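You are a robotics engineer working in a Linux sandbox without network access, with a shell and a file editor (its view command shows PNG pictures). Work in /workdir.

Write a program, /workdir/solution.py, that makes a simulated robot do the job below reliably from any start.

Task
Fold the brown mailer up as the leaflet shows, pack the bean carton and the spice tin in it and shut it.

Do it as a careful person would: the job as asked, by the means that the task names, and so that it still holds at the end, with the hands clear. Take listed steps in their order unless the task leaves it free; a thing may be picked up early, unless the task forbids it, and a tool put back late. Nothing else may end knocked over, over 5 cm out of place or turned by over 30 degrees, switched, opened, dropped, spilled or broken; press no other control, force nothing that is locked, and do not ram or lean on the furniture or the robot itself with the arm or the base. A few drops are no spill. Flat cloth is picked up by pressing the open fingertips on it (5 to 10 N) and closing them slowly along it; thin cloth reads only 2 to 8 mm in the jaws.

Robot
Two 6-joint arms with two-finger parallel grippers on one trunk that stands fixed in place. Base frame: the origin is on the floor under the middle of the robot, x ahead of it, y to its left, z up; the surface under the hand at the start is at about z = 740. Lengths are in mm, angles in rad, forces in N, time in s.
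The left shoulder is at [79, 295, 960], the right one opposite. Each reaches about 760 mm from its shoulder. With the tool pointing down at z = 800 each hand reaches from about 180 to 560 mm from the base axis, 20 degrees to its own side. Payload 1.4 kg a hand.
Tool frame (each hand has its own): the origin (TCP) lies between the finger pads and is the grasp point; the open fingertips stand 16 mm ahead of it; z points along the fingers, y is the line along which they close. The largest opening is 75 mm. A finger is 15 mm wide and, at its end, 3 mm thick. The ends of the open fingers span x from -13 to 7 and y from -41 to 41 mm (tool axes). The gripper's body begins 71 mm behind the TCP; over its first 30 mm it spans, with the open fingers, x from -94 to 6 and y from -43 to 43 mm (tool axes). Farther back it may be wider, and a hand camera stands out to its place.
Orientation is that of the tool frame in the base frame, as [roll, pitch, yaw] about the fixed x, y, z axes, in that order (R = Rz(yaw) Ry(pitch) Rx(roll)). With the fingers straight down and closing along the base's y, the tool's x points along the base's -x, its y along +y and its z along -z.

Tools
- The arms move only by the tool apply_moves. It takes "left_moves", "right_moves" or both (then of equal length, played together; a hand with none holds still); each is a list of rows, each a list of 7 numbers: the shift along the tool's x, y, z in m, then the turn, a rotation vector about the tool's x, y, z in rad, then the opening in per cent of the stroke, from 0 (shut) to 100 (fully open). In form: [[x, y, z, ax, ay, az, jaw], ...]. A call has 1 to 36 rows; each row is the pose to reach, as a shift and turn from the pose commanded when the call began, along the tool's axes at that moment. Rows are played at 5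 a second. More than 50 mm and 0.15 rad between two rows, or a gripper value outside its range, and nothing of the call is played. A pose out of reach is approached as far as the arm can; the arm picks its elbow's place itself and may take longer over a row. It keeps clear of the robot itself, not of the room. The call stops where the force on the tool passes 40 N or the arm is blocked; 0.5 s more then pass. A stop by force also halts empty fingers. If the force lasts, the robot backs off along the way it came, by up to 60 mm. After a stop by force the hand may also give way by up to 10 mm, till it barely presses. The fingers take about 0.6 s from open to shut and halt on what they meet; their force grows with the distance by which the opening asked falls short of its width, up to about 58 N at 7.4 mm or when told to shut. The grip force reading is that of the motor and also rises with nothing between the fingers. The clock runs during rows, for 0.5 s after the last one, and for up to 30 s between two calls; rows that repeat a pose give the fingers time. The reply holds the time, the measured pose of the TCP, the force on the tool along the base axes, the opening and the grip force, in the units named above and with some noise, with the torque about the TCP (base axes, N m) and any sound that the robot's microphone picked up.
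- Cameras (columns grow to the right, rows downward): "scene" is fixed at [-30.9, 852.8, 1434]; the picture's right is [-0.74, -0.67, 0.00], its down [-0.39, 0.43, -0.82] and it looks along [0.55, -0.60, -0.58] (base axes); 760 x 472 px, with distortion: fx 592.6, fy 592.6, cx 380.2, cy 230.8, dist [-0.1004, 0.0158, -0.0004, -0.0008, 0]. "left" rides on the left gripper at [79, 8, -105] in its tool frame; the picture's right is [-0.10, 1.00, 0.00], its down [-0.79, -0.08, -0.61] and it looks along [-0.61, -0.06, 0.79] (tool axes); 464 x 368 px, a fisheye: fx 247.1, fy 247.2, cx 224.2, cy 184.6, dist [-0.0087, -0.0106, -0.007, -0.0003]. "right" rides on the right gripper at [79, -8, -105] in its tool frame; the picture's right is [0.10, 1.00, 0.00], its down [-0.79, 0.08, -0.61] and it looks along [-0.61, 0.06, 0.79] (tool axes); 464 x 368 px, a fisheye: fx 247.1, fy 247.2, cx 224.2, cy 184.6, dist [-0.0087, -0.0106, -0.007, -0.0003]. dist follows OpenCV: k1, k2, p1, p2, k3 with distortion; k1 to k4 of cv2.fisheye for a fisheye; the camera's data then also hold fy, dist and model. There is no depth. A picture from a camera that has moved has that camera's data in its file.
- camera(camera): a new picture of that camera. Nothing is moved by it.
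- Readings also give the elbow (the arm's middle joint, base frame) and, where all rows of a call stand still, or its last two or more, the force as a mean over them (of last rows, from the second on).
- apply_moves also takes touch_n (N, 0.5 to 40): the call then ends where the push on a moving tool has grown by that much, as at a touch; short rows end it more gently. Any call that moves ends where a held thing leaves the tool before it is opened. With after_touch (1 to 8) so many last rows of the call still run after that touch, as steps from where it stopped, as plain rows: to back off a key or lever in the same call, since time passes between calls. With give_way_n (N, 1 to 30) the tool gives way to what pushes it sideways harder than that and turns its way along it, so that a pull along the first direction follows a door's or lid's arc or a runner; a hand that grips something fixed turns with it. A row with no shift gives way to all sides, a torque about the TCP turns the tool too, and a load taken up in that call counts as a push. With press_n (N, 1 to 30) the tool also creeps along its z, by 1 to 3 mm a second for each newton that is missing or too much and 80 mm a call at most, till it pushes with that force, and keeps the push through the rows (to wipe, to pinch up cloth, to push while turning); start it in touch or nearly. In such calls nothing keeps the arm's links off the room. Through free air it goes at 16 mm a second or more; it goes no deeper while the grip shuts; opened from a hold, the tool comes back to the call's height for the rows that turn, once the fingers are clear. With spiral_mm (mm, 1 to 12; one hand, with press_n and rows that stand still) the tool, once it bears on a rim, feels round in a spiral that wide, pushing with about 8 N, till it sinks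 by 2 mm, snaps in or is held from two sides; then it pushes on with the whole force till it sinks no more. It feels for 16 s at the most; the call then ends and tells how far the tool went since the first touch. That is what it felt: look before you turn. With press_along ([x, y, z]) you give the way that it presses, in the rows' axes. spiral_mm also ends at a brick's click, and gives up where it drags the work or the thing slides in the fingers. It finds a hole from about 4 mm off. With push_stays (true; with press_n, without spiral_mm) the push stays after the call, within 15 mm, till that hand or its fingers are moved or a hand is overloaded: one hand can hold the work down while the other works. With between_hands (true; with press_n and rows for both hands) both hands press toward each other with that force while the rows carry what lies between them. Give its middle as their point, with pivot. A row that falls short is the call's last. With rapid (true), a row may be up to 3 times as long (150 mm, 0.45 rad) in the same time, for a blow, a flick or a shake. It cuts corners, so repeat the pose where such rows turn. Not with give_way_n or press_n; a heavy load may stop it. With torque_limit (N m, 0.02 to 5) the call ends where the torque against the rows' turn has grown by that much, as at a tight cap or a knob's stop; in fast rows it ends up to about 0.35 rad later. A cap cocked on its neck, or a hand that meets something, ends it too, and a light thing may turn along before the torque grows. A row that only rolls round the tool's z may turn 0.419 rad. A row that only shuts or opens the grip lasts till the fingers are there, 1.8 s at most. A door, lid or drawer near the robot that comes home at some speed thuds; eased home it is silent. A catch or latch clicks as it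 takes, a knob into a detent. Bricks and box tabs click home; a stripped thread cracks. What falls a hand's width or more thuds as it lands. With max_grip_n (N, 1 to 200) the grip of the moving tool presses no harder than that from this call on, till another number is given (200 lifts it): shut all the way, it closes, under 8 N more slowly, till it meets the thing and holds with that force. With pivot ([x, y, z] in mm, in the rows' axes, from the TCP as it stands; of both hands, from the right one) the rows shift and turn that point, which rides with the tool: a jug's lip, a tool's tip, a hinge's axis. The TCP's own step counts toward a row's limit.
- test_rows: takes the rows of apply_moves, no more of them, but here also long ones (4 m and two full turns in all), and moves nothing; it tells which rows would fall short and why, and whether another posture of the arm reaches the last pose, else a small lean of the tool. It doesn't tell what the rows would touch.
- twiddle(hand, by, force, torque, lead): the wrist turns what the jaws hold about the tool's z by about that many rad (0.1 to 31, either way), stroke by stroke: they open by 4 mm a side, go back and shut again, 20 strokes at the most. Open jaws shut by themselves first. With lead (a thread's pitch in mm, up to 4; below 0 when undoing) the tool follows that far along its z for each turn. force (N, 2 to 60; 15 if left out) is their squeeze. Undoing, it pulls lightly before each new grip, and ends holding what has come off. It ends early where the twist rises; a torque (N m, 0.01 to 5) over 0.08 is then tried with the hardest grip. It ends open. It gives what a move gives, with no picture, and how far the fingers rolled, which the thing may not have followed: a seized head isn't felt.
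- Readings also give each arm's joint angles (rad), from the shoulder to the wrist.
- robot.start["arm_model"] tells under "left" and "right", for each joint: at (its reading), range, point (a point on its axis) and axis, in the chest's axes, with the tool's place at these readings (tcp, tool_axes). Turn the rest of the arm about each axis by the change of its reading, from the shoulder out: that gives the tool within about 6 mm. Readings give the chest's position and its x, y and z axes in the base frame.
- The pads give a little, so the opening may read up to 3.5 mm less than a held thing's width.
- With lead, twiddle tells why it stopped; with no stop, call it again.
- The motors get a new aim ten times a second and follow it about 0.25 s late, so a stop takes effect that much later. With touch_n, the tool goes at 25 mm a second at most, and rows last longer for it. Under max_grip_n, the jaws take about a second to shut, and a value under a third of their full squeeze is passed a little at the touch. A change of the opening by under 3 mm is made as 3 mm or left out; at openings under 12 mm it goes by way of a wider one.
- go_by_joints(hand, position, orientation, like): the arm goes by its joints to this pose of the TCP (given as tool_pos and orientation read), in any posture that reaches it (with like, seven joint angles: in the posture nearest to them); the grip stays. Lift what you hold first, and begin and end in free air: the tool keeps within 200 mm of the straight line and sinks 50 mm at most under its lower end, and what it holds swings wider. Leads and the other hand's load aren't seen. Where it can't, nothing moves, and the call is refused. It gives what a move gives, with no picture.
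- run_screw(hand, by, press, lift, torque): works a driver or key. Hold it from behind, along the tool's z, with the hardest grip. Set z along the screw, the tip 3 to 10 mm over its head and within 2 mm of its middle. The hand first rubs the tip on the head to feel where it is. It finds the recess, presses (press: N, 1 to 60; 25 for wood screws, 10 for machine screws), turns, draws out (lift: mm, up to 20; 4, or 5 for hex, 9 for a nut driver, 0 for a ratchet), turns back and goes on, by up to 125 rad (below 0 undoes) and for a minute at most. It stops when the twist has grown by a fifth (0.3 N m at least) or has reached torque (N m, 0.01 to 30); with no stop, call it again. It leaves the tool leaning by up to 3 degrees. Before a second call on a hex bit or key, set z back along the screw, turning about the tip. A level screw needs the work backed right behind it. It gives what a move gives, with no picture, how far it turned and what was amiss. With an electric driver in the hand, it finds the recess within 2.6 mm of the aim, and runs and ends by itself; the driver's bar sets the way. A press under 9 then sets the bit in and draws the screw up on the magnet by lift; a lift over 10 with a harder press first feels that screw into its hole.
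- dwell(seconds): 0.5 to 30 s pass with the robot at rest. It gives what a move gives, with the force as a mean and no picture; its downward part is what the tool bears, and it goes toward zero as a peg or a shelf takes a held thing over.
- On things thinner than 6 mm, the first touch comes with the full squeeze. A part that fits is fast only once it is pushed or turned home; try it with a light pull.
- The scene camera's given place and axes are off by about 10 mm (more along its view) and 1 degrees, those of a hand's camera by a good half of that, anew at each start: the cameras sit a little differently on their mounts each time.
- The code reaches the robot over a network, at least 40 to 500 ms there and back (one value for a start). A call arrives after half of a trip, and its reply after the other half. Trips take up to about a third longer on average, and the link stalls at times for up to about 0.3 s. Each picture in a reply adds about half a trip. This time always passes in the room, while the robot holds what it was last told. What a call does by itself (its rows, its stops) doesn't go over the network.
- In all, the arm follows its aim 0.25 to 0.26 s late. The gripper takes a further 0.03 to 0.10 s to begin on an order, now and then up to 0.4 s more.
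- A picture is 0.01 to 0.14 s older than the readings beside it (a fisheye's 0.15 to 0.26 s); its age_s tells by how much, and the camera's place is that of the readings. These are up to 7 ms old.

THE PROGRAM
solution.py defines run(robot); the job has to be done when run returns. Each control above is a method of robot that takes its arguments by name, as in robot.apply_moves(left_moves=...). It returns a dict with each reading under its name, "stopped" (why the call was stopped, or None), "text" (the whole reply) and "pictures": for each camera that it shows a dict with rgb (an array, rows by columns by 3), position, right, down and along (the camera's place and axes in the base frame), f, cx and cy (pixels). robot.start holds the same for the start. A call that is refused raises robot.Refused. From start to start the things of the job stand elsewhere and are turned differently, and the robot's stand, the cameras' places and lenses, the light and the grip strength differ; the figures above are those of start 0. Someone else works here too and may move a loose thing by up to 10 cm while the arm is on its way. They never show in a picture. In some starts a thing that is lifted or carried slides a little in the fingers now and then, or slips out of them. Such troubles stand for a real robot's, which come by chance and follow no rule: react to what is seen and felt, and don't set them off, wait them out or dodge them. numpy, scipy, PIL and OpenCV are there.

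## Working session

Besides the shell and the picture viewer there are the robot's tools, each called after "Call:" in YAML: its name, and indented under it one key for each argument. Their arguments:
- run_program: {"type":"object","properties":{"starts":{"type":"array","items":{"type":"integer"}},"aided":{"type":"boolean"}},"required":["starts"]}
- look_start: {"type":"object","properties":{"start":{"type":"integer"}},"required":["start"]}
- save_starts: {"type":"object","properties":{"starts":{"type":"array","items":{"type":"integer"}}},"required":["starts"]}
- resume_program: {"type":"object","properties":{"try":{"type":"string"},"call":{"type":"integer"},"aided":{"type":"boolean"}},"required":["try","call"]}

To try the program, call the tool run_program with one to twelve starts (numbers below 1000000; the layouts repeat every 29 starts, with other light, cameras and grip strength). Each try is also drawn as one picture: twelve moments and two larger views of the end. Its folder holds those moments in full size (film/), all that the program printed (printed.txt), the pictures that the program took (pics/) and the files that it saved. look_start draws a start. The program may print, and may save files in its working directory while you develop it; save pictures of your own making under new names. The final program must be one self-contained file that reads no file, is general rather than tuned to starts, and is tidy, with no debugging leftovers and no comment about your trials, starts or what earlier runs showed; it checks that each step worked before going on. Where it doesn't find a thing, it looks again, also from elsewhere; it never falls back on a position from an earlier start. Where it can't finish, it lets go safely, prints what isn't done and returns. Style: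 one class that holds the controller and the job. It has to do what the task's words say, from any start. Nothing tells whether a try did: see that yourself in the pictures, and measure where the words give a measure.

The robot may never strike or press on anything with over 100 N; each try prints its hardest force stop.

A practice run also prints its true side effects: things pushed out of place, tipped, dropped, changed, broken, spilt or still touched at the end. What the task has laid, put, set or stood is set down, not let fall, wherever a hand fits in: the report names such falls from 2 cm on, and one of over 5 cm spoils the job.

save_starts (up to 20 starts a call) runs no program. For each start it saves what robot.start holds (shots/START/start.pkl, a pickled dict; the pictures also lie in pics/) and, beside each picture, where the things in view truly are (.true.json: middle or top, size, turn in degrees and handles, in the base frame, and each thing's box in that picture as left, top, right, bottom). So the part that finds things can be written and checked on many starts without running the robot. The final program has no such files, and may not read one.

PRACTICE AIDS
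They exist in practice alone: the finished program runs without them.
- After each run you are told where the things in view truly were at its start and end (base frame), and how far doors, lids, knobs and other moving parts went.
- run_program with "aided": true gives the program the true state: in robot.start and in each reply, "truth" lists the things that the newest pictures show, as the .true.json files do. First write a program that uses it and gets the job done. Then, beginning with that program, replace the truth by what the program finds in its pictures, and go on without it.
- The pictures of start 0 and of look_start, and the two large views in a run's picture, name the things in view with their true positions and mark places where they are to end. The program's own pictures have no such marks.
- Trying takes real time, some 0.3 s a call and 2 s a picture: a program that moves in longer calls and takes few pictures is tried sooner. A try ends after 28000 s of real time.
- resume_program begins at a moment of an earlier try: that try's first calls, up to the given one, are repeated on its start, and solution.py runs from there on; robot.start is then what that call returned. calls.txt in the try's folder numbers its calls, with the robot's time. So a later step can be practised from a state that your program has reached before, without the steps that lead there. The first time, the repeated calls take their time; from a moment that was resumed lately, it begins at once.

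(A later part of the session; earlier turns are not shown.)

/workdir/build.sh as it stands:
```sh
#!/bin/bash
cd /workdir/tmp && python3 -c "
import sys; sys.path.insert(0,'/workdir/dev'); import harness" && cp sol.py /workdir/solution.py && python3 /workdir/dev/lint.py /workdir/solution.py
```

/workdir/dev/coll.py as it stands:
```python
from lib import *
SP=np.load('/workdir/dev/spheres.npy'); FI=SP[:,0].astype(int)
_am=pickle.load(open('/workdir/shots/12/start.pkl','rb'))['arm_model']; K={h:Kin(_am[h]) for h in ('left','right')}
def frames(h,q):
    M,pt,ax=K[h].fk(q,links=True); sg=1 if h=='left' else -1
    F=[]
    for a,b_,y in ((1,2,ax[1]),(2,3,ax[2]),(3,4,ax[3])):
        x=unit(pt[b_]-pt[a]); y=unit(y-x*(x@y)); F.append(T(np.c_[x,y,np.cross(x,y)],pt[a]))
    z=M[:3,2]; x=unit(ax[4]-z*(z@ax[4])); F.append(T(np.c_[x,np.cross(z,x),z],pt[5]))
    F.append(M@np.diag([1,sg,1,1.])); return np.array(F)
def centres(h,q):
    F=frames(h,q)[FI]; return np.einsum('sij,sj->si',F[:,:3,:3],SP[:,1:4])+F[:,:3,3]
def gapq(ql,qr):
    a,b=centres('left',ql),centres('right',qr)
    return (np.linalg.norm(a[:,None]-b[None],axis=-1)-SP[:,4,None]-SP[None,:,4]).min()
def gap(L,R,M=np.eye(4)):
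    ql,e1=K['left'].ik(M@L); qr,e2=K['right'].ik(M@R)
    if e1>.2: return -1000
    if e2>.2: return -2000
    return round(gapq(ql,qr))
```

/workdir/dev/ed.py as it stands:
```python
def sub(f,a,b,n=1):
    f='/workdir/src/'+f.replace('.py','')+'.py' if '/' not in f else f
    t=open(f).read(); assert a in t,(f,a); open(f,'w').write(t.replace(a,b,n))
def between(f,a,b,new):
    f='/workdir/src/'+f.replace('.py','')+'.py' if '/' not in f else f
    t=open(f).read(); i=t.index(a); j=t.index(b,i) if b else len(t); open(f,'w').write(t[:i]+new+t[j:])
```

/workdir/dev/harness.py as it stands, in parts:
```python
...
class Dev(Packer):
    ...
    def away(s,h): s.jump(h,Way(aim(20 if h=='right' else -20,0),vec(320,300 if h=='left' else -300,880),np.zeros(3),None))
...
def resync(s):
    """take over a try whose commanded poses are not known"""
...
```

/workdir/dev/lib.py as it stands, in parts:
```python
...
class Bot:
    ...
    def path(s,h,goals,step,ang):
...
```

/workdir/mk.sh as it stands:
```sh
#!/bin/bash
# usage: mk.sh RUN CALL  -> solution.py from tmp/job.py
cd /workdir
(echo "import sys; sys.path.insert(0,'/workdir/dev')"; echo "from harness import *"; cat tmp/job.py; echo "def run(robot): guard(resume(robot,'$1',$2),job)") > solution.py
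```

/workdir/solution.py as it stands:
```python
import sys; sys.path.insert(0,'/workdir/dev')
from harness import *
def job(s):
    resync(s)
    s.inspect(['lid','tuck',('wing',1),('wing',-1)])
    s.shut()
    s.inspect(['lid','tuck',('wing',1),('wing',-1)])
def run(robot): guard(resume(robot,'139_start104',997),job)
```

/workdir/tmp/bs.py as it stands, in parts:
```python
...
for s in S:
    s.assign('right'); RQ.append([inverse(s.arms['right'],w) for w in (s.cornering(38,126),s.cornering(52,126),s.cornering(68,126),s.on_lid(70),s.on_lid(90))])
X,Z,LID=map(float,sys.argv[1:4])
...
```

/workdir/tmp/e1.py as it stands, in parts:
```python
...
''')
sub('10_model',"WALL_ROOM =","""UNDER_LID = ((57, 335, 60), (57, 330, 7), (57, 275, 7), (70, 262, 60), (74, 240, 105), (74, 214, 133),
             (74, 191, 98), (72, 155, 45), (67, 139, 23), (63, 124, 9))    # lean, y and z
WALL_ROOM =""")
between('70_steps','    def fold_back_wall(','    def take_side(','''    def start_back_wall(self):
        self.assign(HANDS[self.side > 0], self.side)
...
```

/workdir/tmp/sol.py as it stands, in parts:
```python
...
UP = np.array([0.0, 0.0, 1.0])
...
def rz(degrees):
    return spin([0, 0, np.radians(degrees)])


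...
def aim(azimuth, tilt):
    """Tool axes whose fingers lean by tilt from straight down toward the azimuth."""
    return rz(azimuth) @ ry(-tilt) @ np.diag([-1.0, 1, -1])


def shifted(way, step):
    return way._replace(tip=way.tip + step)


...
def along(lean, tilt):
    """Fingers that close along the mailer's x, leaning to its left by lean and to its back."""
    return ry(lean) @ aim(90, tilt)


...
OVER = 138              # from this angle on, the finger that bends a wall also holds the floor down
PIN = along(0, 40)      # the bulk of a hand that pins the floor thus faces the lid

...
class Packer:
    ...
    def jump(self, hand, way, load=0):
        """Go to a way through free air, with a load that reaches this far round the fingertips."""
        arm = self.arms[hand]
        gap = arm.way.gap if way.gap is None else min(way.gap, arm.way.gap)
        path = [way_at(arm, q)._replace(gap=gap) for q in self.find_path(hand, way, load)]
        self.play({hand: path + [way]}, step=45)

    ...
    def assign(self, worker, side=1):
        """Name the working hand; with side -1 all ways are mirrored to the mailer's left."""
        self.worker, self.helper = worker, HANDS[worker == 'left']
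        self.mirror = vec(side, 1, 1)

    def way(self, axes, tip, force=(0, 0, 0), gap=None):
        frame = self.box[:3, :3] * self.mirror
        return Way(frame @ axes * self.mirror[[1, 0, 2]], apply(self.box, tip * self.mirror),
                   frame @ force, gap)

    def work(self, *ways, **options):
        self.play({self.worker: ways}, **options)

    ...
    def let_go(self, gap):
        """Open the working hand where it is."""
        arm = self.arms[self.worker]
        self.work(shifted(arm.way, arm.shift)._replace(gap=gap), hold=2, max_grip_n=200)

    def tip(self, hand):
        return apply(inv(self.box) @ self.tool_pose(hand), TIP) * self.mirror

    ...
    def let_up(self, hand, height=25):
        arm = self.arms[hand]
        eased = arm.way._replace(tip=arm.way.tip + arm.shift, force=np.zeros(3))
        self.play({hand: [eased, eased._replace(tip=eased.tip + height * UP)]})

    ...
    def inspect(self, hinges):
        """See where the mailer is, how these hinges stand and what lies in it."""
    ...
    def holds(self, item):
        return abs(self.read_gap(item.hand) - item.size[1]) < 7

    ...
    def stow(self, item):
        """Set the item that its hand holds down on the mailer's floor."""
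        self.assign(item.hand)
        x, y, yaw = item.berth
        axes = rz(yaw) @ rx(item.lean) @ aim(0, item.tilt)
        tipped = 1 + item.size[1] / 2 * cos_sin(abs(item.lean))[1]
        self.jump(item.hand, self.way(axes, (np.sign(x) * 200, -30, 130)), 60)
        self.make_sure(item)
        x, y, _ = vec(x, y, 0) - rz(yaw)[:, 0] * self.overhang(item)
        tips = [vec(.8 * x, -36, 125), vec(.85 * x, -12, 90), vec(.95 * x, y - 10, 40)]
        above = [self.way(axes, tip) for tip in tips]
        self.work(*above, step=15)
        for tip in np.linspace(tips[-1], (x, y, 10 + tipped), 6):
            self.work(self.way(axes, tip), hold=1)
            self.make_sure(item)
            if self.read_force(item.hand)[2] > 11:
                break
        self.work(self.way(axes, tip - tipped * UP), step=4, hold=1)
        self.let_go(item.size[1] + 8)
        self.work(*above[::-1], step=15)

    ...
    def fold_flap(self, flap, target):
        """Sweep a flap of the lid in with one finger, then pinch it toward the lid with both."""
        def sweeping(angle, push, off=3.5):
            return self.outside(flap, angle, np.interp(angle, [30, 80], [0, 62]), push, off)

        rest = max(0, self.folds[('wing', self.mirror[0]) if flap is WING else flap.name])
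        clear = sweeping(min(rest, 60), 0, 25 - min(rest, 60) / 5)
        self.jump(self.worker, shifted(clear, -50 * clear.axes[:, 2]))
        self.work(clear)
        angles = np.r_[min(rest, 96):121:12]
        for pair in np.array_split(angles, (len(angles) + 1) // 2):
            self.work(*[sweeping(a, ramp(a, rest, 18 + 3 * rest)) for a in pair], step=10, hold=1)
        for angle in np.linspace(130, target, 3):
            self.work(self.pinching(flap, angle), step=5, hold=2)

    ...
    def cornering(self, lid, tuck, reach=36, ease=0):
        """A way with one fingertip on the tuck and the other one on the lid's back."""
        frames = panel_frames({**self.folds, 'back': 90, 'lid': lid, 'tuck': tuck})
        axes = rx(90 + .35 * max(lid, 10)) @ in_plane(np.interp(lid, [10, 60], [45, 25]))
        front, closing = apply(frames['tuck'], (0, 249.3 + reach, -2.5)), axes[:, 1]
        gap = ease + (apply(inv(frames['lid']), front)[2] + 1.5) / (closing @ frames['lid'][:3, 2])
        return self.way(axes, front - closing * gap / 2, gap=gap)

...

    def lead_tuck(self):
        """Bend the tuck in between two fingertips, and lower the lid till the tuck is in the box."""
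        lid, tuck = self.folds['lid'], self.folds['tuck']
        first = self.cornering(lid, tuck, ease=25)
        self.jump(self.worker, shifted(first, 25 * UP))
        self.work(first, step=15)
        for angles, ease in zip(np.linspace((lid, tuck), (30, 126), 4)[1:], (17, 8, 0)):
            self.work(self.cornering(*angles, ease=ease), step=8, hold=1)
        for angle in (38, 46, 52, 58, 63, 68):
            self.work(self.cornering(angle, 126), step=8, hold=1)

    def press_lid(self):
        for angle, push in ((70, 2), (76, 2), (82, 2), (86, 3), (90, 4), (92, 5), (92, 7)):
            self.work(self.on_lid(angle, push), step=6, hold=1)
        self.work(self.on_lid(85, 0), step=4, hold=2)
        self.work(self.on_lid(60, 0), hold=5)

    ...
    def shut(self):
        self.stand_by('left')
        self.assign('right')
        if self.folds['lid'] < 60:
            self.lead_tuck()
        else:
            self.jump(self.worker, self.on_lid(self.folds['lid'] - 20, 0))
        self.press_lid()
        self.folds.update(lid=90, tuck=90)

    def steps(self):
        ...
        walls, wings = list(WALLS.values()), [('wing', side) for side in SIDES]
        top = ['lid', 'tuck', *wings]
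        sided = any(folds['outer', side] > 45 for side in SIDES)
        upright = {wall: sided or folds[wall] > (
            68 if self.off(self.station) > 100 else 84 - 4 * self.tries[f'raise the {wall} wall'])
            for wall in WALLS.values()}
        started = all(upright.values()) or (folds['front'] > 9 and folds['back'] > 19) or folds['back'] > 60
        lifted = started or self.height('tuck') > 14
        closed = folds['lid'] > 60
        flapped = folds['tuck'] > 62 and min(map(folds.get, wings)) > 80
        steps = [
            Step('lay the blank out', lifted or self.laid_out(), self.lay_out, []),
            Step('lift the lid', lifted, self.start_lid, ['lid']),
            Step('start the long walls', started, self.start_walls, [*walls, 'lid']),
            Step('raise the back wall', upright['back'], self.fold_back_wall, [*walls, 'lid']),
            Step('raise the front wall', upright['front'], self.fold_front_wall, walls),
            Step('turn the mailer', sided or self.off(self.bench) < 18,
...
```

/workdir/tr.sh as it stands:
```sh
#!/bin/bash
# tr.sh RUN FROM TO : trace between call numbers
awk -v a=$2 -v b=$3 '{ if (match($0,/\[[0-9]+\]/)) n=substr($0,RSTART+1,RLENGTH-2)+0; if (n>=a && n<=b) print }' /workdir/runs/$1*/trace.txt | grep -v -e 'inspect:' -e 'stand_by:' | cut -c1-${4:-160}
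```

```bash
cd /workdir && python3 - <<'E'
import sys; sys.path.insert(0,'dev')
from ed import *
between('60_close','    def lead_tuck(self):','    def press_lid(self):','''    def back_box(self):
        """Set the left hand's fingertips behind the box, so that it cannot slide away."""
        self.assign('left', -1)
        axes = aim(180, 30) @ rz(55)
        self.jump('left', self.way(axes, (70, 90, 90), gap=0))
        self.work(self.way(axes, (45, 78, 52)), self.way(axes, (45, 67, 52)), step=12)
        self.assign('right')

    def lead_tuck(self):
        """Bend the tuck in between two fingertips, and lower the lid till the tuck is in the box."""
        lid, tuck = self.folds['lid'], self.folds['tuck']
        if lid > SUNK:
            self.back_box()
        first = self.cornering(lid, tuck, ease=25)
        self.jump(self.worker, shifted(first, 25 * UP))
        self.work(first, step=15)
        for angles, ease in zip(np.linspace((lid, tuck), (30, 126), 4)[1:], (17, 8, 0)):
            self.work(self.cornering(*angles, ease=ease), step=8, hold=1)
        self.work(self.cornering(38, 126), step=8, hold=1)
        self.folds.update(lid=38, tuck=126)
        if lid <= SUNK:
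            self.back_box()
        for angle in (46, 52, 58, 63, 68):
            self.work(self.cornering(angle, 126), step=8, hold=1)
        self.let_up(self.helper, 60)

''')
sub('10_model',"PIN = along(0, 40) ","SUNK = 33               # from this angle of the lid on, its wings dip into the box\nPIN = along(0, 40) ")
sub('70_steps',"        if self.folds['lid'] < 60:\n            self.lead_tuck()","        if self.folds['lid'] < 60 or self.folds['lid'] + self.folds['tuck'] < 150:\n            self.lead_tuck()")
sub('70_steps',"closed = folds['lid'] > 60","closed = folds['lid'] > SUNK")
sub('60_close',"        self.work(clear)\n        angles","        self.work(clear, step=15)\n        angles")
sub('60_close',"""        self.let_go(item.size[1] + 8)
""","""        if self.holds(item) and self.tip(item.hand)[2] < 35:
            self.packed.add(item)
        self.let_go(item.size[1] + 8)
""")
E
./build.sh
cat > tmp/job.py <<'E'
def job(s):
    resync(s)
    s.inspect(['lid','tuck',('wing',1),('wing',-1)])
    s.do(most=3)
E
./mk.sh 139_start104 997
```

```text
unused top []
unused def __init__
undefined set()
attrs set, never read set()
long [] lines 2018
```

Call:
resume_program:
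  try: "138_start104"
  call: 883
  aided: true

```text
start 104: the program ran to its end; ended at 1675 s after 63 calls; force stops 0; side effects: none; picture: runs/142_start104/film.png
truly, at the start (base frame, mm): brown mailer middle [471.0, -203.0, 741.0], turned -112.0 degrees; bean carton middle [567.0, 212.0, 751.0], turned -148.0 degrees; brown mailer inside top [475.0, -204.0, 743.0], turned -112.0 degrees; spice tin middle [514.0, -451.0, 749.0], turned 66.0 degrees; brown mailer right inner wall middle [392.0, -399.0, 741.0], turned to 0.0 degrees (shut 90.0, open 0.0); brown mailer right wall top middle [406.0, -365.0, 741.0], turned to 0.0 degrees (shut 90.0, open 0.0); brown mailer right outer wall middle [420.0, -330.0, 741.0], turned to 0.0 degrees (shut 90.0, open 0.0); brown mailer right front ear middle [336.0, -285.0, 741.0], turned to -0.0 degrees (shut 90.0, open 0.0); brown mailer right back ear middle [511.0, -356.0, 741.0], turned to 0.0 degrees (shut 90.0, open 0.0); brown mailer right lid wing middle [603.0, -383.0, 741.0], turned to 0.0 degrees (shut 90.0, open 0.0)
truly, at the end (base frame, mm): brown mailer right wall top middle [448.0, -102.0, 810.0], turned to 88.7 degrees (shut 90.0, open 0.0); brown mailer right lid wing middle [448.0, -94.0, 782.0], turned to 89.1 degrees (shut 90.0, open 0.0); brown mailer right outer wall middle [449.0, -105.0, 776.0], turned to 89.6 degrees (shut 90.0, open 0.0); brown mailer right inner wall middle [448.0, -98.0, 776.0], turned to 90.7 degrees (shut 90.0, open 0.0); brown mailer lid middle [441.0, -2.0, 807.0], turned to 91.1 degrees (shut 90.0, open 0.0); brown mailer left wall top middle [433.0, 98.0, 810.0], turned to 87.2 degrees (shut 90.0, open 0.0); brown mailer front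 wall middle [379.0, -7.0, 775.0], turned to 89.2 degrees (shut 90.0, open 0.0); brown mailer left outer wall middle [432.0, 101.0, 776.0], turned to 89.6 degrees (shut 90.0, open 0.0); brown mailer left inner wall middle [433.0, 94.0, 776.0], turned to 92.2 degrees (shut 90.0, open 0.0); brown mailer left lid wing middle [434.0, 90.0, 782.0], turned to 89.1 degrees (shut 90.0, open 0.0)
truly, parts that move: brown mailer right inner wall turns from 90 (shut) to 0 (open) degrees: 0 at the start, 0 to 90.7 on the way, 90.7 at the end; brown mailer right wall top turns from 90 (shut) to 0 (open) degrees: 0 at the start, 0 to 88.7 on the way, 88.7 at the end; brown mailer right outer wall turns from 90 (shut) to 0 (open) degrees: 0 at the start, 0 to 89.6 on the way, 89.6 at the end; brown mailer right front ear turns from 90 (shut) to 0 (open) degrees: -0 at the start, -0 to -0 on the way, -0 at the end; brown mailer right back ear turns from 90 (shut) to 0 (open) degrees: 0 at the start, 0 to 0 on the way, 0 at the end; brown mailer right lid wing turns from 90 (shut) to 0 (open) degrees: 0 at the start, 0 to 89.1 on the way, 89.1 at the end; brown mailer tuck flap turns from 90 (shut) to 0 (open) degrees: 67.5 at the start, 67.5 to 113.7 on the way, 88.5 at the end; brown mailer lid turns from 90 (shut) to 0 (open) degrees: 3.3 at the start, 3.3 to 91.1 on the way, 91.1 at the end
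[1060] end | 440 -2 741 -85 innerR=91 topR=89 outerR=90 fearR=90 bearR=90 wingR=89 front=89 back=91 fearL=90 outerL=90 lid=91 bearL=90 innerL=92 topL=87 wingL=89 tuck=88
18:1018
```

Call:
resume_program:
  try: "138_start104"
  call: 922
  aided: true

```text
start 104: the program ran to its end; ended at 1890 s after 147 calls; force stops 0; side effects: none; picture: runs/143_start104/film.png
truly, at the start (base frame, mm): brown mailer middle [471.0, -203.0, 741.0], turned -112.0 degrees; bean carton middle [567.0, 212.0, 751.0], turned -148.0 degrees; brown mailer inside top [475.0, -204.0, 743.0], turned -112.0 degrees; spice tin middle [514.0, -451.0, 749.0], turned 66.0 degrees; brown mailer right inner wall middle [392.0, -399.0, 741.0], turned to 0.0 degrees (shut 90.0, open 0.0); brown mailer right wall top middle [406.0, -365.0, 741.0], turned to 0.0 degrees (shut 90.0, open 0.0); brown mailer right outer wall middle [420.0, -330.0, 741.0], turned to 0.0 degrees (shut 90.0, open 0.0); brown mailer right front ear middle [336.0, -285.0, 741.0], turned to -0.0 degrees (shut 90.0, open 0.0); brown mailer right back ear middle [511.0, -356.0, 741.0], turned to 0.0 degrees (shut 90.0, open 0.0); brown mailer right lid wing middle [603.0, -383.0, 741.0], turned to 0.0 degrees (shut 90.0, open 0.0)
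truly, at the end (base frame, mm): brown mailer middle [493.0, -6.0, 741.0], turned -72.0 degrees; spice tin middle [502.0, -63.0, 752.0], turned 16.0 degrees; brown mailer tuck flap middle [431.0, -26.0, 862.0], turned to 62.7 degrees (shut 90.0, open 0.0); brown mailer right lid wing middle [518.0, -95.0, 822.0], turned to 88.4 degrees (shut 90.0, open 0.0); brown mailer right wall top middle [524.0, -101.0, 810.0], turned to 88.6 degrees (shut 90.0, open 0.0); brown mailer lid middle [503.0, -2.0, 843.0], turned to 54.8 degrees (shut 90.0, open 0.0); brown mailer right outer wall middle [525.0, -104.0, 776.0], turned to 89.6 degrees (shut 90.0, open 0.0); brown mailer front wall middle [435.0, -24.0, 775.0], turned to 90.9 degrees (shut 90.0, open 0.0); brown mailer left wall top middle [463.0, 90.0, 810.0], turned to 87.1 degrees (shut 90.0, open 0.0); brown mailer left lid wing middle [461.0, 81.0, 822.0], turned to 89.1 degrees (shut 90.0, open 0.0); brown mailer left outer wall middle [462.0, 93.0, 776.0], turned to 89.6 degrees (shut 90.0, open 0.0)
truly, parts that move: brown mailer right inner wall turns from 90 (shut) to 0 (open) degrees: 0 at the start, 0 to 90.7 on the way, 90.7 at the end; brown mailer right wall top turns from 90 (shut) to 0 (open) degrees: 0 at the start, 0 to 88.7 on the way, 88.6 at the end; brown mailer right outer wall turns from 90 (shut) to 0 (open) degrees: 0 at the start, 0 to 89.6 on the way, 89.6 at the end; brown mailer right front ear turns from 90 (shut) to 0 (open) degrees: -0 at the start, -0 to -0 on the way, -0 at the end; brown mailer right back ear turns from 90 (shut) to 0 (open) degrees: 0 at the start, 0 to 0 on the way, 0 at the end; brown mailer right lid wing turns from 90 (shut) to 0 (open) degrees: 0 at the start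, 0 to 89.1 on the way, 88.4 at the end; brown mailer tuck flap turns from 90 (shut) to 0 (open) degrees: 67.6 at the start, 47.6 to 92.2 on the way, 62.7 at the end; brown mailer lid turns from 90 (shut) to 0 (open) degrees: 51.8 at the start, 46.1 to 86.8 on the way, 54.8 at the end
[1144] end | 493 -6 741 -72 innerR=91 topR=89 outerR=90 fearR=90 bearR=90 wingR=88 front=91 back=91 fearL=90 outerL=90 lid=55 bearL=90 innerL=91 topL=87 wingL=89 tuck=63
18:1018 18:1060 18:1102
```

```bash
cd /workdir; for r in 142 143; do ./tr.sh ${r}_start104 990 1190 170 | grep -v -e J4.lim -e ...land -e view_mailer; echo; done
```

```text
[1018] track | 
   seen off (-1 0 0.6) wingR 87/86 lid 4/3 wingL 87/86 tuck 65/68 ton tin
== 18 shut the lid [1018]
[1020] lead_tuck:1760 r(0 48 230.0) F(1 -6 -3) g58.0/0 | 
[1021] lead_tuck:1761 r(1 46 204.4) F(-2 4 1) g58.0/0 | lid=6
[1022] lead_tuck:1763 r(1 23 185.4) F(-1 3 3) g55.0/0 | lid=18 tuck=75
[1023] lead_tuck:1763 r(-1 6 164.0) F(-1 3 2) g45.1/1 | 433 -2 741 -86 lid=21 tuck=99
[1024] lead_tuck:1763 r(-2 -5 145.7) F(-1 -0 5) g33.8/0 | lid=34 tuck=112
[1025] lead_tuck:1764 r(-2 -10 136.8) F(-1 1 3) g34.1/3 | 434 -2 741 -86 wingR=88 lid=40
[1026] back_box:1750 l(71 88 88.7) F(2 -4 -0) | 435 -2 741 -86 
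[1027] back_box:1751 l(47 69 49.5) F(-1 7 -2) | tuck=114
[1028] lead_tuck:1769 r(-2 -17 125.0) F(-0 -1 3) g37.4/0 | lid=47 tuck=112
[1029] lead_tuck:1769 r(-2 -22 114.9) F(-0 -1 6) g37.9/3 | lid=52
[1030] lead_tuck:1769 r(-2 -25 103.6) F(0 -3 7) g38.9/3 | 436 -2 741 -86 back=91 lid=60 tuck=110
[1031] lead_tuck:1769 r(-1 -27 95.1) F(1 -4 6) g42.2/2 | 437 -2 741 -86 lid=65 tuck=105
[1032] lead_tuck:1769 r(-1 -27 86.6) F(2 -4 4) g43.0/3 | 438 -2 741 -86 lid=70 tuck=107
[1033] lead_tuck:1770 l(-49 65 111.5) F(1 -1 -1) | 442 -2 741 -85 
[1034] press_lid:1774 r(1 -46 87.4) F(-1 4 1) g69.7/1 | 441 -2 741 -85 tuck=104
[1035] press_lid:1774 r(0 -49 79.2) F(1 2 3) g69.7/0 | lid=74 tuck=102
[1036] press_lid:1774 r(1 -50 70.1) F(1 2 3) g69.7/1 | lid=80 tuck=98
[1037] press_lid:1774 r(1 -52 62.8) F(2 -0 2) g69.7/1 | lid=85 wingL=89 tuck=95
[1038] press_lid:1774 r(1 -53 57.6) F(0 1 4) g69.7/1 | lid=88 tuck=92
[1039] press_lid:1774 r(1 -53 54.1) F(0 1 4) g69.7/1 | lid=91 tuck=89
[1040] press_lid:1774 r(1 -55 52.9) F(-0 2 4) g70.0/2 | 
[1041] press_lid:1775 r(-0 -51 68.2) F(-1 1 -2) g69.6/0 | 440 -2 741 -85 
[1042] press_lid:1776 r(0 -44 98.7) F(-1 -0 -2) g69.6/0 | 
[1060] track | 
   seen off (-1 -1 -0.2) wingR 87/89 lid 100/91 wingL 90/89 tuck 96/88 ton tin
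[1060] end | 440 -2 741 -85 innerR=91 topR=89 outerR=90 fearR=90 bearR=90 wingR=89 front=89 back=91 fearL=90 outerL=90 lid=91 bearL=90 innerL=92 topL=87 wingL=89 tuck=88

[1018] track | 
   seen off (-2 -1 0.2) wingR 91/88 lid 53/52 wingL 99/89 tuck 67/68 ton tin
== 18 shut the lid [1018]
[1020] back_box:1750 l(69 89 90.6) F(0 1 1) | 
[1021] back_box:1751 l(47 64 49.8) F(-1 5 -1) | 445 -9 741 -82 
[1022] lead_tuck:1760 r(3 -36 158.3) F(0 -1 2) g66.0/0 | 
[1023] lead_tuck:1761 r(4 -38 133.8) F(-0 0 2) g66.0/0 | 
[1024] lead_tuck:1763 r(3 -28 136.6) F(1 -4 0) g60.1/0 | 446 -9 741 -82 lid=49 tuck=73
[1025] lead_tuck:1763 r(3 -20 137.6) F(2 -6 1) g48.4/0 | 450 -10 741 -81 lid=46 tuck=84
[1026] lead_tuck:1763 r(4 -12 139.2) F(1 -5 1) g33.8/1 | 454 -10 741 -79 tuck=92
[1027] lead_tuck:1764 r(3 -18 130.5) F(-1 2 3) g33.8/1 | 456 -10 741 -78 lid=53 tuck=88
[1028] lead_tuck:1769 r(4 -24 117.9) F(-1 1 2) g37.0/0 | lid=60 tuck=84
[1029] lead_tuck:1769 r(4 -27 110.5) F(-1 2 1) g37.0/1 | 457 -10 741 -78 lid=64
[1030] lead_tuck:1769 r(4 -30 98.9) F(1 -1 3) g40.1/1 | lid=69
[1031] lead_tuck:1769 r(4 -30 89.9) F(1 -2 2) g43.2/1 | lid=73 tuck=82
[1032] lead_tuck:1769 r(5 -31 80.5) F(2 -3 2) g43.2/1 | lid=78
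[1033] lead_tuck:1770 l(-47 70 109.6) F(1 -0 -1) | 463 -8 741 -78 lid=76 tuck=80
[1034] press_lid:1774 r(1 -50 85.8) F(-2 5 1) g70.3/0 | 461 -9 741 -78 lid=72 tuck=67
[1035] press_lid:1774 r(1 -52 78.1) F(1 1 2) g70.3/1 | lid=77
[1036] press_lid:1774 r(1 -54 68.5) F(1 1 2) g70.2/0 | lid=82
[1037] press_lid:1774 r(2 -55 63.0) F(1 -0 4) g70.2/0 | lid=85 tuck=62
[1038] press_lid:1774 r(1 -54 59.4) F(4 -5 11) g70.2/0 | 462 -8 741 -78 front=91 tuck=51
[1039] press_lid:1774 r(-0 -51 58.4) F(4 -4 13) g70.2/0 | 464 -6 741 -78 tuck=49
[1040] press_lid:1774 r(1 -52 57.3) F(1 -3 15) g70.4/1 | lid=87 tuck=48
[1041] press_lid:1775 r(1 -50 69.2) F(0 -0 -1) g70.2/0 | lid=83 tuck=53
[1042] press_lid:1776 r(0 -42 102.2) F(-0 -0 -1) g70.2/0 | lid=63 tuck=60
[1060] track | 
   seen off (-2 -0 0.8) wingR 94/88 lid 56/54 wingL 103/89 tuck 59/60 ton tin
== 18 shut the lid [1060]
[1062] back_box:1750 l(69 90 90.5) F(-1 1 1) | 
[1063] back_box:1751 l(48 65 49.5) F(-3 5 -1) | 464 -8 741 -77 
[1064] lead_tuck:1760 r(2 -42 157.0) F(1 0 1) g64.0/0 | 
[1065] lead_tuck:1761 r(3 -44 131.2) F(0 1 2) g64.0/0 | 
[1066] lead_tuck:1763 r(1 -31 135.9) F(1 -3 -0) g61.0/0 | tuck=64
[1067] lead_tuck:1763 r(2 -21 138.9) F(0 -3 0) g48.6/0 | 466 -8 741 -77 lid=52 tuck=71
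[1068] lead_tuck:1763 r(-1 -11 141.0) F(0 -6 1) g34.6/2 | 472 -8 741 -74 tuck=79
[1069] lead_tuck:1764 r(-0 -19 130.7) F(-0 2 2) g34.6/1 | lid=60 tuck=71
[1070] lead_tuck:1769 r(-0 -24 119.4) F(-1 2 1) g37.7/0 | lid=66
[1071] lead_tuck:1769 r(0 -27 109.9) F(-1 2 1) g37.7/1 | lid=71
[1072] lead_tuck:1769 r(1 -29 100.4) F(-1 2 1) g40.9/1 | lid=76
[1073] lead_tuck:1769 r(1 -30 93.0) F(-1 1 -0) g40.9/1 | lid=80
[1074] lead_tuck:1769 r(1 -31 84.3) F(-1 1 -0) g45.0/1 | 473 -8 741 -74 lid=83
[1075] lead_tuck:1770 l(-48 67 109.9) F(-1 -0 -0) | 477 -7 741 -74 
[1076] press_lid:1774 r(0 -48 87.1) F(-0 4 1) g70.0/0 | lid=72 tuck=67
[1077] press_lid:1774 r(1 -52 77.0) F(-0 1 3) g70.0/1 | lid=77
[1078] press_lid:1774 r(1 -53 69.2) F(1 0 4) g70.0/0 | lid=82
[1079] press_lid:1774 r(1 -55 62.5) F(1 -0 5) g70.0/0 | lid=85 tuck=63
[1080] press_lid:1774 r(0 -55 59.4) F(2 -4 12) g69.8/0 | tuck=52
[1081] press_lid:1774 r(-1 -51 58.0) F(3 -4 12) g70.0/0 | 480 -5 741 -74 lid=87 tuck=50
[1082] press_lid:1774 r(-1 -52 57.5) F(4 -4 14) g70.0/0 | tuck=48
[1083] press_lid:1775 r(-1 -50 68.4) F(0 -0 -1) g70.0/0 | lid=83 tuck=53
[1084] press_lid:1776 r(-1 -42 100.2) F(-1 0 -1) g70.0/0 | lid=64 tuck=61
[1102] track | 
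   seen off (-1 -1 0.6) wingR 99/88 lid 57/55 wingL 90/89 tuck 60/61 ton tin
== 18 shut the lid [1102]
[1104] back_box:1750 l(71 88 91.0) F(2 -4 0) | 
[1105] back_box:1751 l(47 66 49.7) F(-3 5 -1) | 479 -7 741 -73 
[1106] lead_tuck:1760 r(-0 -43 156.9) F(-1 -0 2) g64.9/0 | 
[1107] lead_tuck:1761 r(1 -44 130.4) F(0 -0 1) g64.9/0 | 
[1108] lead_tuck:1763 r(1 -31 135.7) F(-0 -4 -1) g58.9/0 | 480 -7 741 -73 tuck=64
[1109] lead_tuck:1763 r(2 -21 138.9) F(0 -4 0) g49.0/0 | 482 -7 741 -73 lid=52 tuck=72
[1110] lead_tuck:1763 r(0 -10 142.5) F(0 -5 1) g34.3/1 | 487 -6 741 -71 lid=54
[1111] lead_tuck:1764 r(0 -18 131.2) F(-0 2 1) g34.4/1 | lid=61 tuck=70
[1112] lead_tuck:1769 r(1 -24 119.6) F(-1 2 1) g37.4/0 | lid=67
[1113] lead_tuck:1769 r(1 -27 109.2) F(-0 2 1) g37.4/0 | lid=72
[1114] lead_tuck:1769 r(1 -29 100.6) F(-1 2 1) g40.7/0 | lid=76
[1115] lead_tuck:1769 r(1 -30 92.1) F(-1 1 0) g43.8/1 | lid=80
[1116] lead_tuck:1769 r(1 -31 83.4) F(-1 0 2) g43.8/1 | 488 -6 741 -71 lid=84
[1117] lead_tuck:1770 l(-45 70 111.4) F(0 1 -1) | 494 -4 741 -70 lid=82
[1118] press_lid:1774 r(1 -49 85.3) F(-1 2 -1) g70.0/0 | 490 -5 741 -71 lid=72 tuck=67
[1119] press_lid:1774 r(1 -51 77.7) F(1 2 3) g69.8/0 | lid=76
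[1120] press_lid:1774 r(1 -53 70.0) F(1 0 3) g69.8/0 | lid=81
[1121] press_lid:1774 r(0 -54 64.2) F(1 0 3) g70.0/1 | lid=85
[1122] press_lid:1774 r(1 -55 59.9) F(3 -2 10) g69.7/0 | lid=86 tuck=54
[1123] press_lid:1774 r(-1 -51 58.9) F(3 -3 10) g69.8/0 | 493 -4 741 -72 tuck=51
[1124] press_lid:1774 r(-1 -53 57.3) F(2 -3 13) g70.0/1 | tuck=49
[1125] press_lid:1775 r(0 -49 69.2) F(0 -1 -1) g69.8/0 | lid=82 tuck=53
[1126] press_lid:1776 r(-1 -43 100.1) F(-1 0 -2) g69.8/0 | lid=64 tuck=63
[1144] track | 
   seen off (-2 -0 -0.0) wingR 95/88 lid 56/55 wingL 92/89 tuck 63/63 ton tin
[1144] end | 493 -6 741 -72 innerR=91 topR=89 outerR=90 fearR=90 bearR=90 wingR=88 front=91 back=91 fearL=90 outerL=90 lid=55 bearL=90 innerL=91 topL=87 wingL=89 tuck=63
```

```bash
cd /workdir/tmp && sed -i 's/RQ.append(\[inverse(s.arms\[.right.\],w) for w in/RQ.append([inverse(s.arms["right"],shifted(w,-float(sys.argv[4])*s.box[:3,0])) for w in/; s/(s.cornering(38,126),/(s.cornering(30,126),s.cornering(38,126),/; s/\[:7\]/[:4]/' bs.py; for a in "15 52 35 15" "25 52 35 25" "5 52 35 5"; do echo $a; python3 bs.py $a; done
```

```text
15 52 35 15
(20, 190, 40, 40, (20, 'body-lid'), 'gap', 51, 'fing', 64, 1, 'lim', 38, 'leaf', 28)
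(20, 190, 30, 40, (20, 'body-lid'), 'gap', 35, 'fing', 64, 0, 'lim', 28, 'leaf', 35)
(20, 180, 50, 60, (22, 'cam-lid'), 'gap', 69, 'fing', 63, 0, 'lim', 42, 'leaf', 20)
(18, 200, 40, 20, (18, 'body-lid'), 'gap', 44, 'fing', 66, 3, 'lim', 26, 'leaf', 29)
25 52 35 25
(22, 180, 40, 60, (22, 'cam-lid'), 'gap', 57, 'fing', 64, 1, 'lim', 50, 'leaf', 24)
(21, 180, 50, 60, (24, 'body-lid'), 'gap', 69, 'fing', 63, 0, 'lim', 41, 'leaf', 21)
(20, 190, 40, 40, (20, 'body-lid'), 'gap', 51, 'fing', 64, 1, 'lim', 38, 'leaf', 28)
(20, 190, 30, 60, (21, 'limit'), 'gap', 43, 'fing', 65, 1, 'lim', 26, 'leaf', 20)
5 52 35 5
(20, 190, 40, 40, (20, 'body-lid'), 'gap', 51, 'fing', 64, 1, 'lim', 37, 'leaf', 28)
(20, 190, 30, 40, (20, 'body-lid'), 'gap', 35, 'fing', 64, 0, 'lim', 26, 'leaf', 35)
(18, 200, 40, 20, (18, 'body-lid'), 'gap', 44, 'fing', 66, 3, 'lim', 25, 'leaf', 29)
(17, 190, 50, 40, (17, 'body-lid'), 'gap', 69, 'fing', 65, 1, 'lim', 39, 'leaf', 20)
```

```bash
cd /workdir && python3 - <<'E'
import sys; sys.path.insert(0,'dev')
from ed import *
sub('60_close',"""        axes = aim(180, 30) @ rz(55)
        self.jump('left', self.way(axes, (70, 90, 90), gap=0))
        self.work(self.way(axes, (45, 78, 52)), self.way(axes, (45, 67, 52)), step=12)
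""","""        axes = aim(190, 40) @ rz(40)
        self.jump('left', self.way(axes, (40, 85, 95), gap=0))
        self.work(self.way(axes, (0, 77, 52)), self.way(axes, (0, 66, 52)), step=12)
""")
sub('60_close',"""        self.let_up(self.helper, 60)

    def press_lid""","""
    def press_lid""")
sub('70_steps',"""        self.press_lid()
""","""        self.press_lid()
        self.let_up('left', 50)
""")
E
./build.sh >/dev/null; cd tmp; python3 bs.py 0 52 35 0; cd ..; sed -i 's/most=3/most=2/' tmp/job.py; ./mk.sh 139_start104 997
```

```text
(20, 190, 40, 40, (20, 'body-lid'), 'gap', 51, 'fing', 64, 1, 'lim', 37, 'leaf', 28)
(20, 190, 30, 40, (20, 'body-lid'), 'gap', 35, 'fing', 64, 0, 'lim', 25, 'leaf', 34)
(18, 200, 40, 20, (18, 'body-lid'), 'gap', 45, 'fing', 66, 3, 'lim', 24, 'leaf', 29)
(17, 190, 50, 40, (17, 'body-lid'), 'gap', 69, 'fing', 65, 1, 'lim', 40, 'leaf', 19)
```

Call:
resume_program:
  try: "138_start104"
  call: 922
  aided: true

```text
start 104: the program ran to its end; ended at 1814 s after 105 calls; force stops 0; side effects: none; picture: runs/144_start104/film.png
truly, at the start (base frame, mm): brown mailer middle [471.0, -203.0, 741.0], turned -112.0 degrees; bean carton middle [567.0, 212.0, 751.0], turned -148.0 degrees; brown mailer inside top [475.0, -204.0, 743.0], turned -112.0 degrees; spice tin middle [514.0, -451.0, 749.0], turned 66.0 degrees; brown mailer right inner wall middle [392.0, -399.0, 741.0], turned to 0.0 degrees (shut 90.0, open 0.0); brown mailer right wall top middle [406.0, -365.0, 741.0], turned to 0.0 degrees (shut 90.0, open 0.0); brown mailer right outer wall middle [420.0, -330.0, 741.0], turned to 0.0 degrees (shut 90.0, open 0.0); brown mailer right front ear middle [336.0, -285.0, 741.0], turned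 to -0.0 degrees (shut 90.0, open 0.0); brown mailer right back ear middle [511.0, -356.0, 741.0], turned to 0.0 degrees (shut 90.0, open 0.0); brown mailer right lid wing middle [603.0, -383.0, 741.0], turned to 0.0 degrees (shut 90.0, open 0.0)
truly, at the end (base frame, mm): brown mailer middle [461.0, -12.0, 741.0], turned -78.0 degrees; bean carton middle [464.0, 20.0, 754.0], turned 101.0 degrees; spice tin middle [467.0, -68.0, 752.0], turned 12.0 degrees; brown mailer tuck flap middle [398.0, -25.0, 859.0], turned to 67.5 degrees (shut 90.0, open 0.0); brown mailer right lid wing middle [476.0, -103.0, 822.0], turned to 88.4 degrees (shut 90.0, open 0.0); brown mailer right wall top middle [482.0, -110.0, 810.0], turned to 88.6 degrees (shut 90.0, open 0.0); brown mailer lid middle [471.0, -10.0, 843.0], turned to 55.0 degrees (shut 90.0, open 0.0); brown mailer right outer wall middle [482.0, -113.0, 776.0], turned to 89.6 degrees (shut 90.0, open 0.0); brown mailer front wall middle [401.0, -24.0, 775.0], turned to 90.9 degrees (shut 90.0, open 0.0); brown mailer left wall top middle [440.0, 86.0, 810.0], turned to 87.2 degrees (shut 90.0, open 0.0); brown mailer left lid wing middle [437.0, 78.0, 822.0], turned to 89.1 degrees (shut 90.0, open 0.0); brown mailer left outer wall middle [439.0, 90.0, 776.0], turned to 89.6 degrees (shut 90.0, open 0.0)
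truly, parts that move: brown mailer right inner wall turns from 90 (shut) to 0 (open) degrees: 0 at the start, 0 to 90.7 on the way, 90.7 at the end; brown mailer right wall top turns from 90 (shut) to 0 (open) degrees: 0 at the start, 0 to 88.7 on the way, 88.6 at the end; brown mailer right outer wall turns from 90 (shut) to 0 (open) degrees: 0 at the start, 0 to 89.6 on the way, 89.6 at the end; brown mailer right front ear turns from 90 (shut) to 0 (open) degrees: -0 at the start, -0 to -0 on the way, -0 at the end; brown mailer right back ear turns from 90 (shut) to 0 (open) degrees: 0 at the start, 0 to 0 on the way, 0 at the end; brown mailer right lid wing turns from 90 (shut) to 0 (open) degrees: 0 at the start, 0 to 89.1 on the way, 88.4 at the end; brown mailer tuck flap turns from 90 (shut) to 0 (open) degrees: 67.6 at the start, 42.6 to 99.4 on the way, 67.5 at the end; brown mailer lid turns from 90 (shut) to 0 (open) degrees: 51.8 at the start, 42.8 to 87.2 on the way, 55 at the end
[1102] end | 461 -12 741 -78 innerR=91 topR=89 outerR=90 fearR=90 bearR=90 wingR=88 front=91 back=91 fearL=90 outerL=90 lid=55 bearL=90 innerL=91 topL=87 wingL=89 tuck=68
18:1018 18:1060
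```

```bash
cd /workdir; for r in 144; do ./tr.sh ${r}_start104 990 1075 170 | grep -v -e J4.lim -e ...land -e view_mailer; echo; done
```

```text
[1018] track | 
   seen off (-2 -1 0.0) wingR 91/88 lid 53/52 wingL 100/89 tuck 66/68 tin ton
== 18 shut the lid [1018]
[1020] back_box:1750 l(41 84 94.9) F(2 -6 0) | 
[1021] back_box:1751 l(2 63 49.2) F(-2 6 -1) | 445 -9 741 -82 
[1022] lead_tuck:1760 r(3 -37 158.1) F(0 -1 2) g66.0/0 | 
[1023] lead_tuck:1761 r(4 -38 133.2) F(-0 0 1) g66.0/0 | 
[1024] lead_tuck:1763 r(3 -28 137.0) F(1 -4 1) g59.8/0 | 446 -9 741 -82 lid=49 tuck=74
[1025] lead_tuck:1763 r(3 -21 137.7) F(2 -4 0) g48.2/0 | 447 -9 741 -82 lid=44 tuck=88
[1026] lead_tuck:1763 r(1 -14 140.1) F(1 -7 1) g33.8/2 | 450 -9 742 -82 tuck=95
[1027] lead_tuck:1764 r(3 -21 130.2) F(-1 -0 2) g33.8/1 | lid=52 tuck=92
[1028] lead_tuck:1769 r(2 -27 117.8) F(-0 0 1) g37.1/1 | 450 -9 741 -82 lid=59 tuck=91
[1029] lead_tuck:1769 r(3 -30 108.6) F(-1 1 2) g37.1/1 | lid=64
[1030] lead_tuck:1769 r(3 -32 98.5) F(-0 -1 3) g40.3/1 | lid=69
[1031] lead_tuck:1769 r(3 -32 89.2) F(1 -3 3) g43.4/1 | 451 -9 741 -82 lid=73 tuck=88
[1032] lead_tuck:1769 r(3 -34 81.4) F(2 -2 4) g43.6/2 | 452 -9 741 -82 lid=77 tuck=85
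[1033] press_lid:1773 r(2 -49 86.1) F(-1 2 -0) g69.6/1 | 451 -9 741 -82 lid=70 tuck=67
[1034] press_lid:1773 r(2 -54 76.3) F(1 -1 4) g69.5/0 | 450 -9 741 -82 lid=77
[1035] press_lid:1773 r(3 -55 68.7) F(1 -1 3) g69.5/0 | lid=82
[1036] press_lid:1773 r(2 -56 62.6) F(1 -1 5) g69.5/1 | lid=85 tuck=62
[1037] press_lid:1773 r(1 -56 58.8) F(3 -5 13) g69.4/0 | 451 -8 741 -82 front=91 tuck=52
[1038] press_lid:1773 r(3 -55 57.4) F(5 -8 19) g69.4/0 | lid=87 tuck=44
[1039] press_lid:1773 r(2 -54 57.1) F(4 -5 18) g69.5/0 | 452 -8 741 -82 tuck=43
[1040] press_lid:1774 r(1 -49 68.8) F(0 -0 -1) g69.5/0 | lid=82 tuck=53
[1041] press_lid:1775 r(0 -44 101.2) F(-1 0 -1) g69.5/0 | lid=63 tuck=67
[1042] shut:1942 l(-1 69 99.0) F(-0 1 -1) | 
[1060] track | 
   seen off (-2 -1 0.6) wingR 91/88 lid 56/54 wingL 101/89 tuck 66/68 tin ton
== 18 shut the lid [1060]
[1062] back_box:1750 l(39 85 94.8) F(2 -6 -0) | 
[1063] back_box:1751 l(2 63 49.4) F(-2 6 -0) | 451 -12 741 -79 
[1064] lead_tuck:1760 r(3 -39 153.1) F(-0 0 1) g67.0/0 | 
[1065] lead_tuck:1761 r(4 -41 127.2) F(-0 0 1) g67.0/0 | 
[1066] lead_tuck:1763 r(2 -30 132.7) F(1 -3 0) g60.2/0 | 453 -11 741 -79 lid=51 tuck=74
[1067] lead_tuck:1763 r(2 -21 137.0) F(1 -2 1) g48.5/1 | 454 -11 741 -79 lid=46 tuck=87
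[1068] lead_tuck:1763 r(2 -12 140.5) F(2 -5 1) g34.4/1 | 456 -10 742 -80 lid=43 tuck=99
[1069] lead_tuck:1764 r(1 -21 129.9) F(-0 1 2) g34.6/2 | 456 -10 741 -79 lid=50 tuck=97
[1070] lead_tuck:1769 r(2 -27 118.1) F(-1 1 1) g37.7/1 | lid=57 tuck=93
[1071] lead_tuck:1769 r(2 -30 108.1) F(-1 -0 1) g37.9/1 | lid=63
[1072] lead_tuck:1769 r(2 -31 99.0) F(-0 0 1) g41.0/1 | 457 -10 741 -79 lid=68
[1073] lead_tuck:1769 r(2 -33 91.0) F(-0 -0 0) g41.0/1 | lid=72 tuck=90
[1074] lead_tuck:1769 r(3 -34 81.5) F(-0 -1 2) g45.2/1 | 458 -10 741 -79 lid=77 tuck=86
[1075] press_lid:1773 r(1 -51 84.9) F(1 2 -1) g70.0/0 | lid=71 tuck=67
```

```bash
cd /workdir; ls; wc -l src/*; cat build.sh; cat mk.sh; cat tmp/job.py
```

```text
build.sh
dev
mk.sh
pics
runs
shots
sol.py
solution.py
src
start0
tmp
tr.sh
  185 src/00_head.py
  117 src/10_model.py
  329 src/20_sight.py
  102 src/25_track.py
  301 src/30_motion.py
  153 src/40_look.py
   91 src/45_plan.py
  224 src/50_job.py
  265 src/60_close.py
  243 src/70_steps.py
 2010 total
#!/bin/bash
cd /workdir/tmp && python3 -c "
import sys; sys.path.insert(0,'/workdir/dev'); import harness" && cp sol.py /workdir/solution.py && python3 /workdir/dev/lint.py /workdir/solution.py
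#!/bin/bash
# usage: mk.sh RUN CALL  -> solution.py from tmp/job.py
cd /workdir
(echo "import sys; sys.path.insert(0,'/workdir/dev')"; echo "from harness import *"; cat tmp/job.py; echo "def run(robot): guard(resume(robot,'$1',$2),job)") > solution.py
def job(s):
    resync(s)
    s.inspect(['lid','tuck',('wing',1),('wing',-1)])
    s.do(most=2)
```

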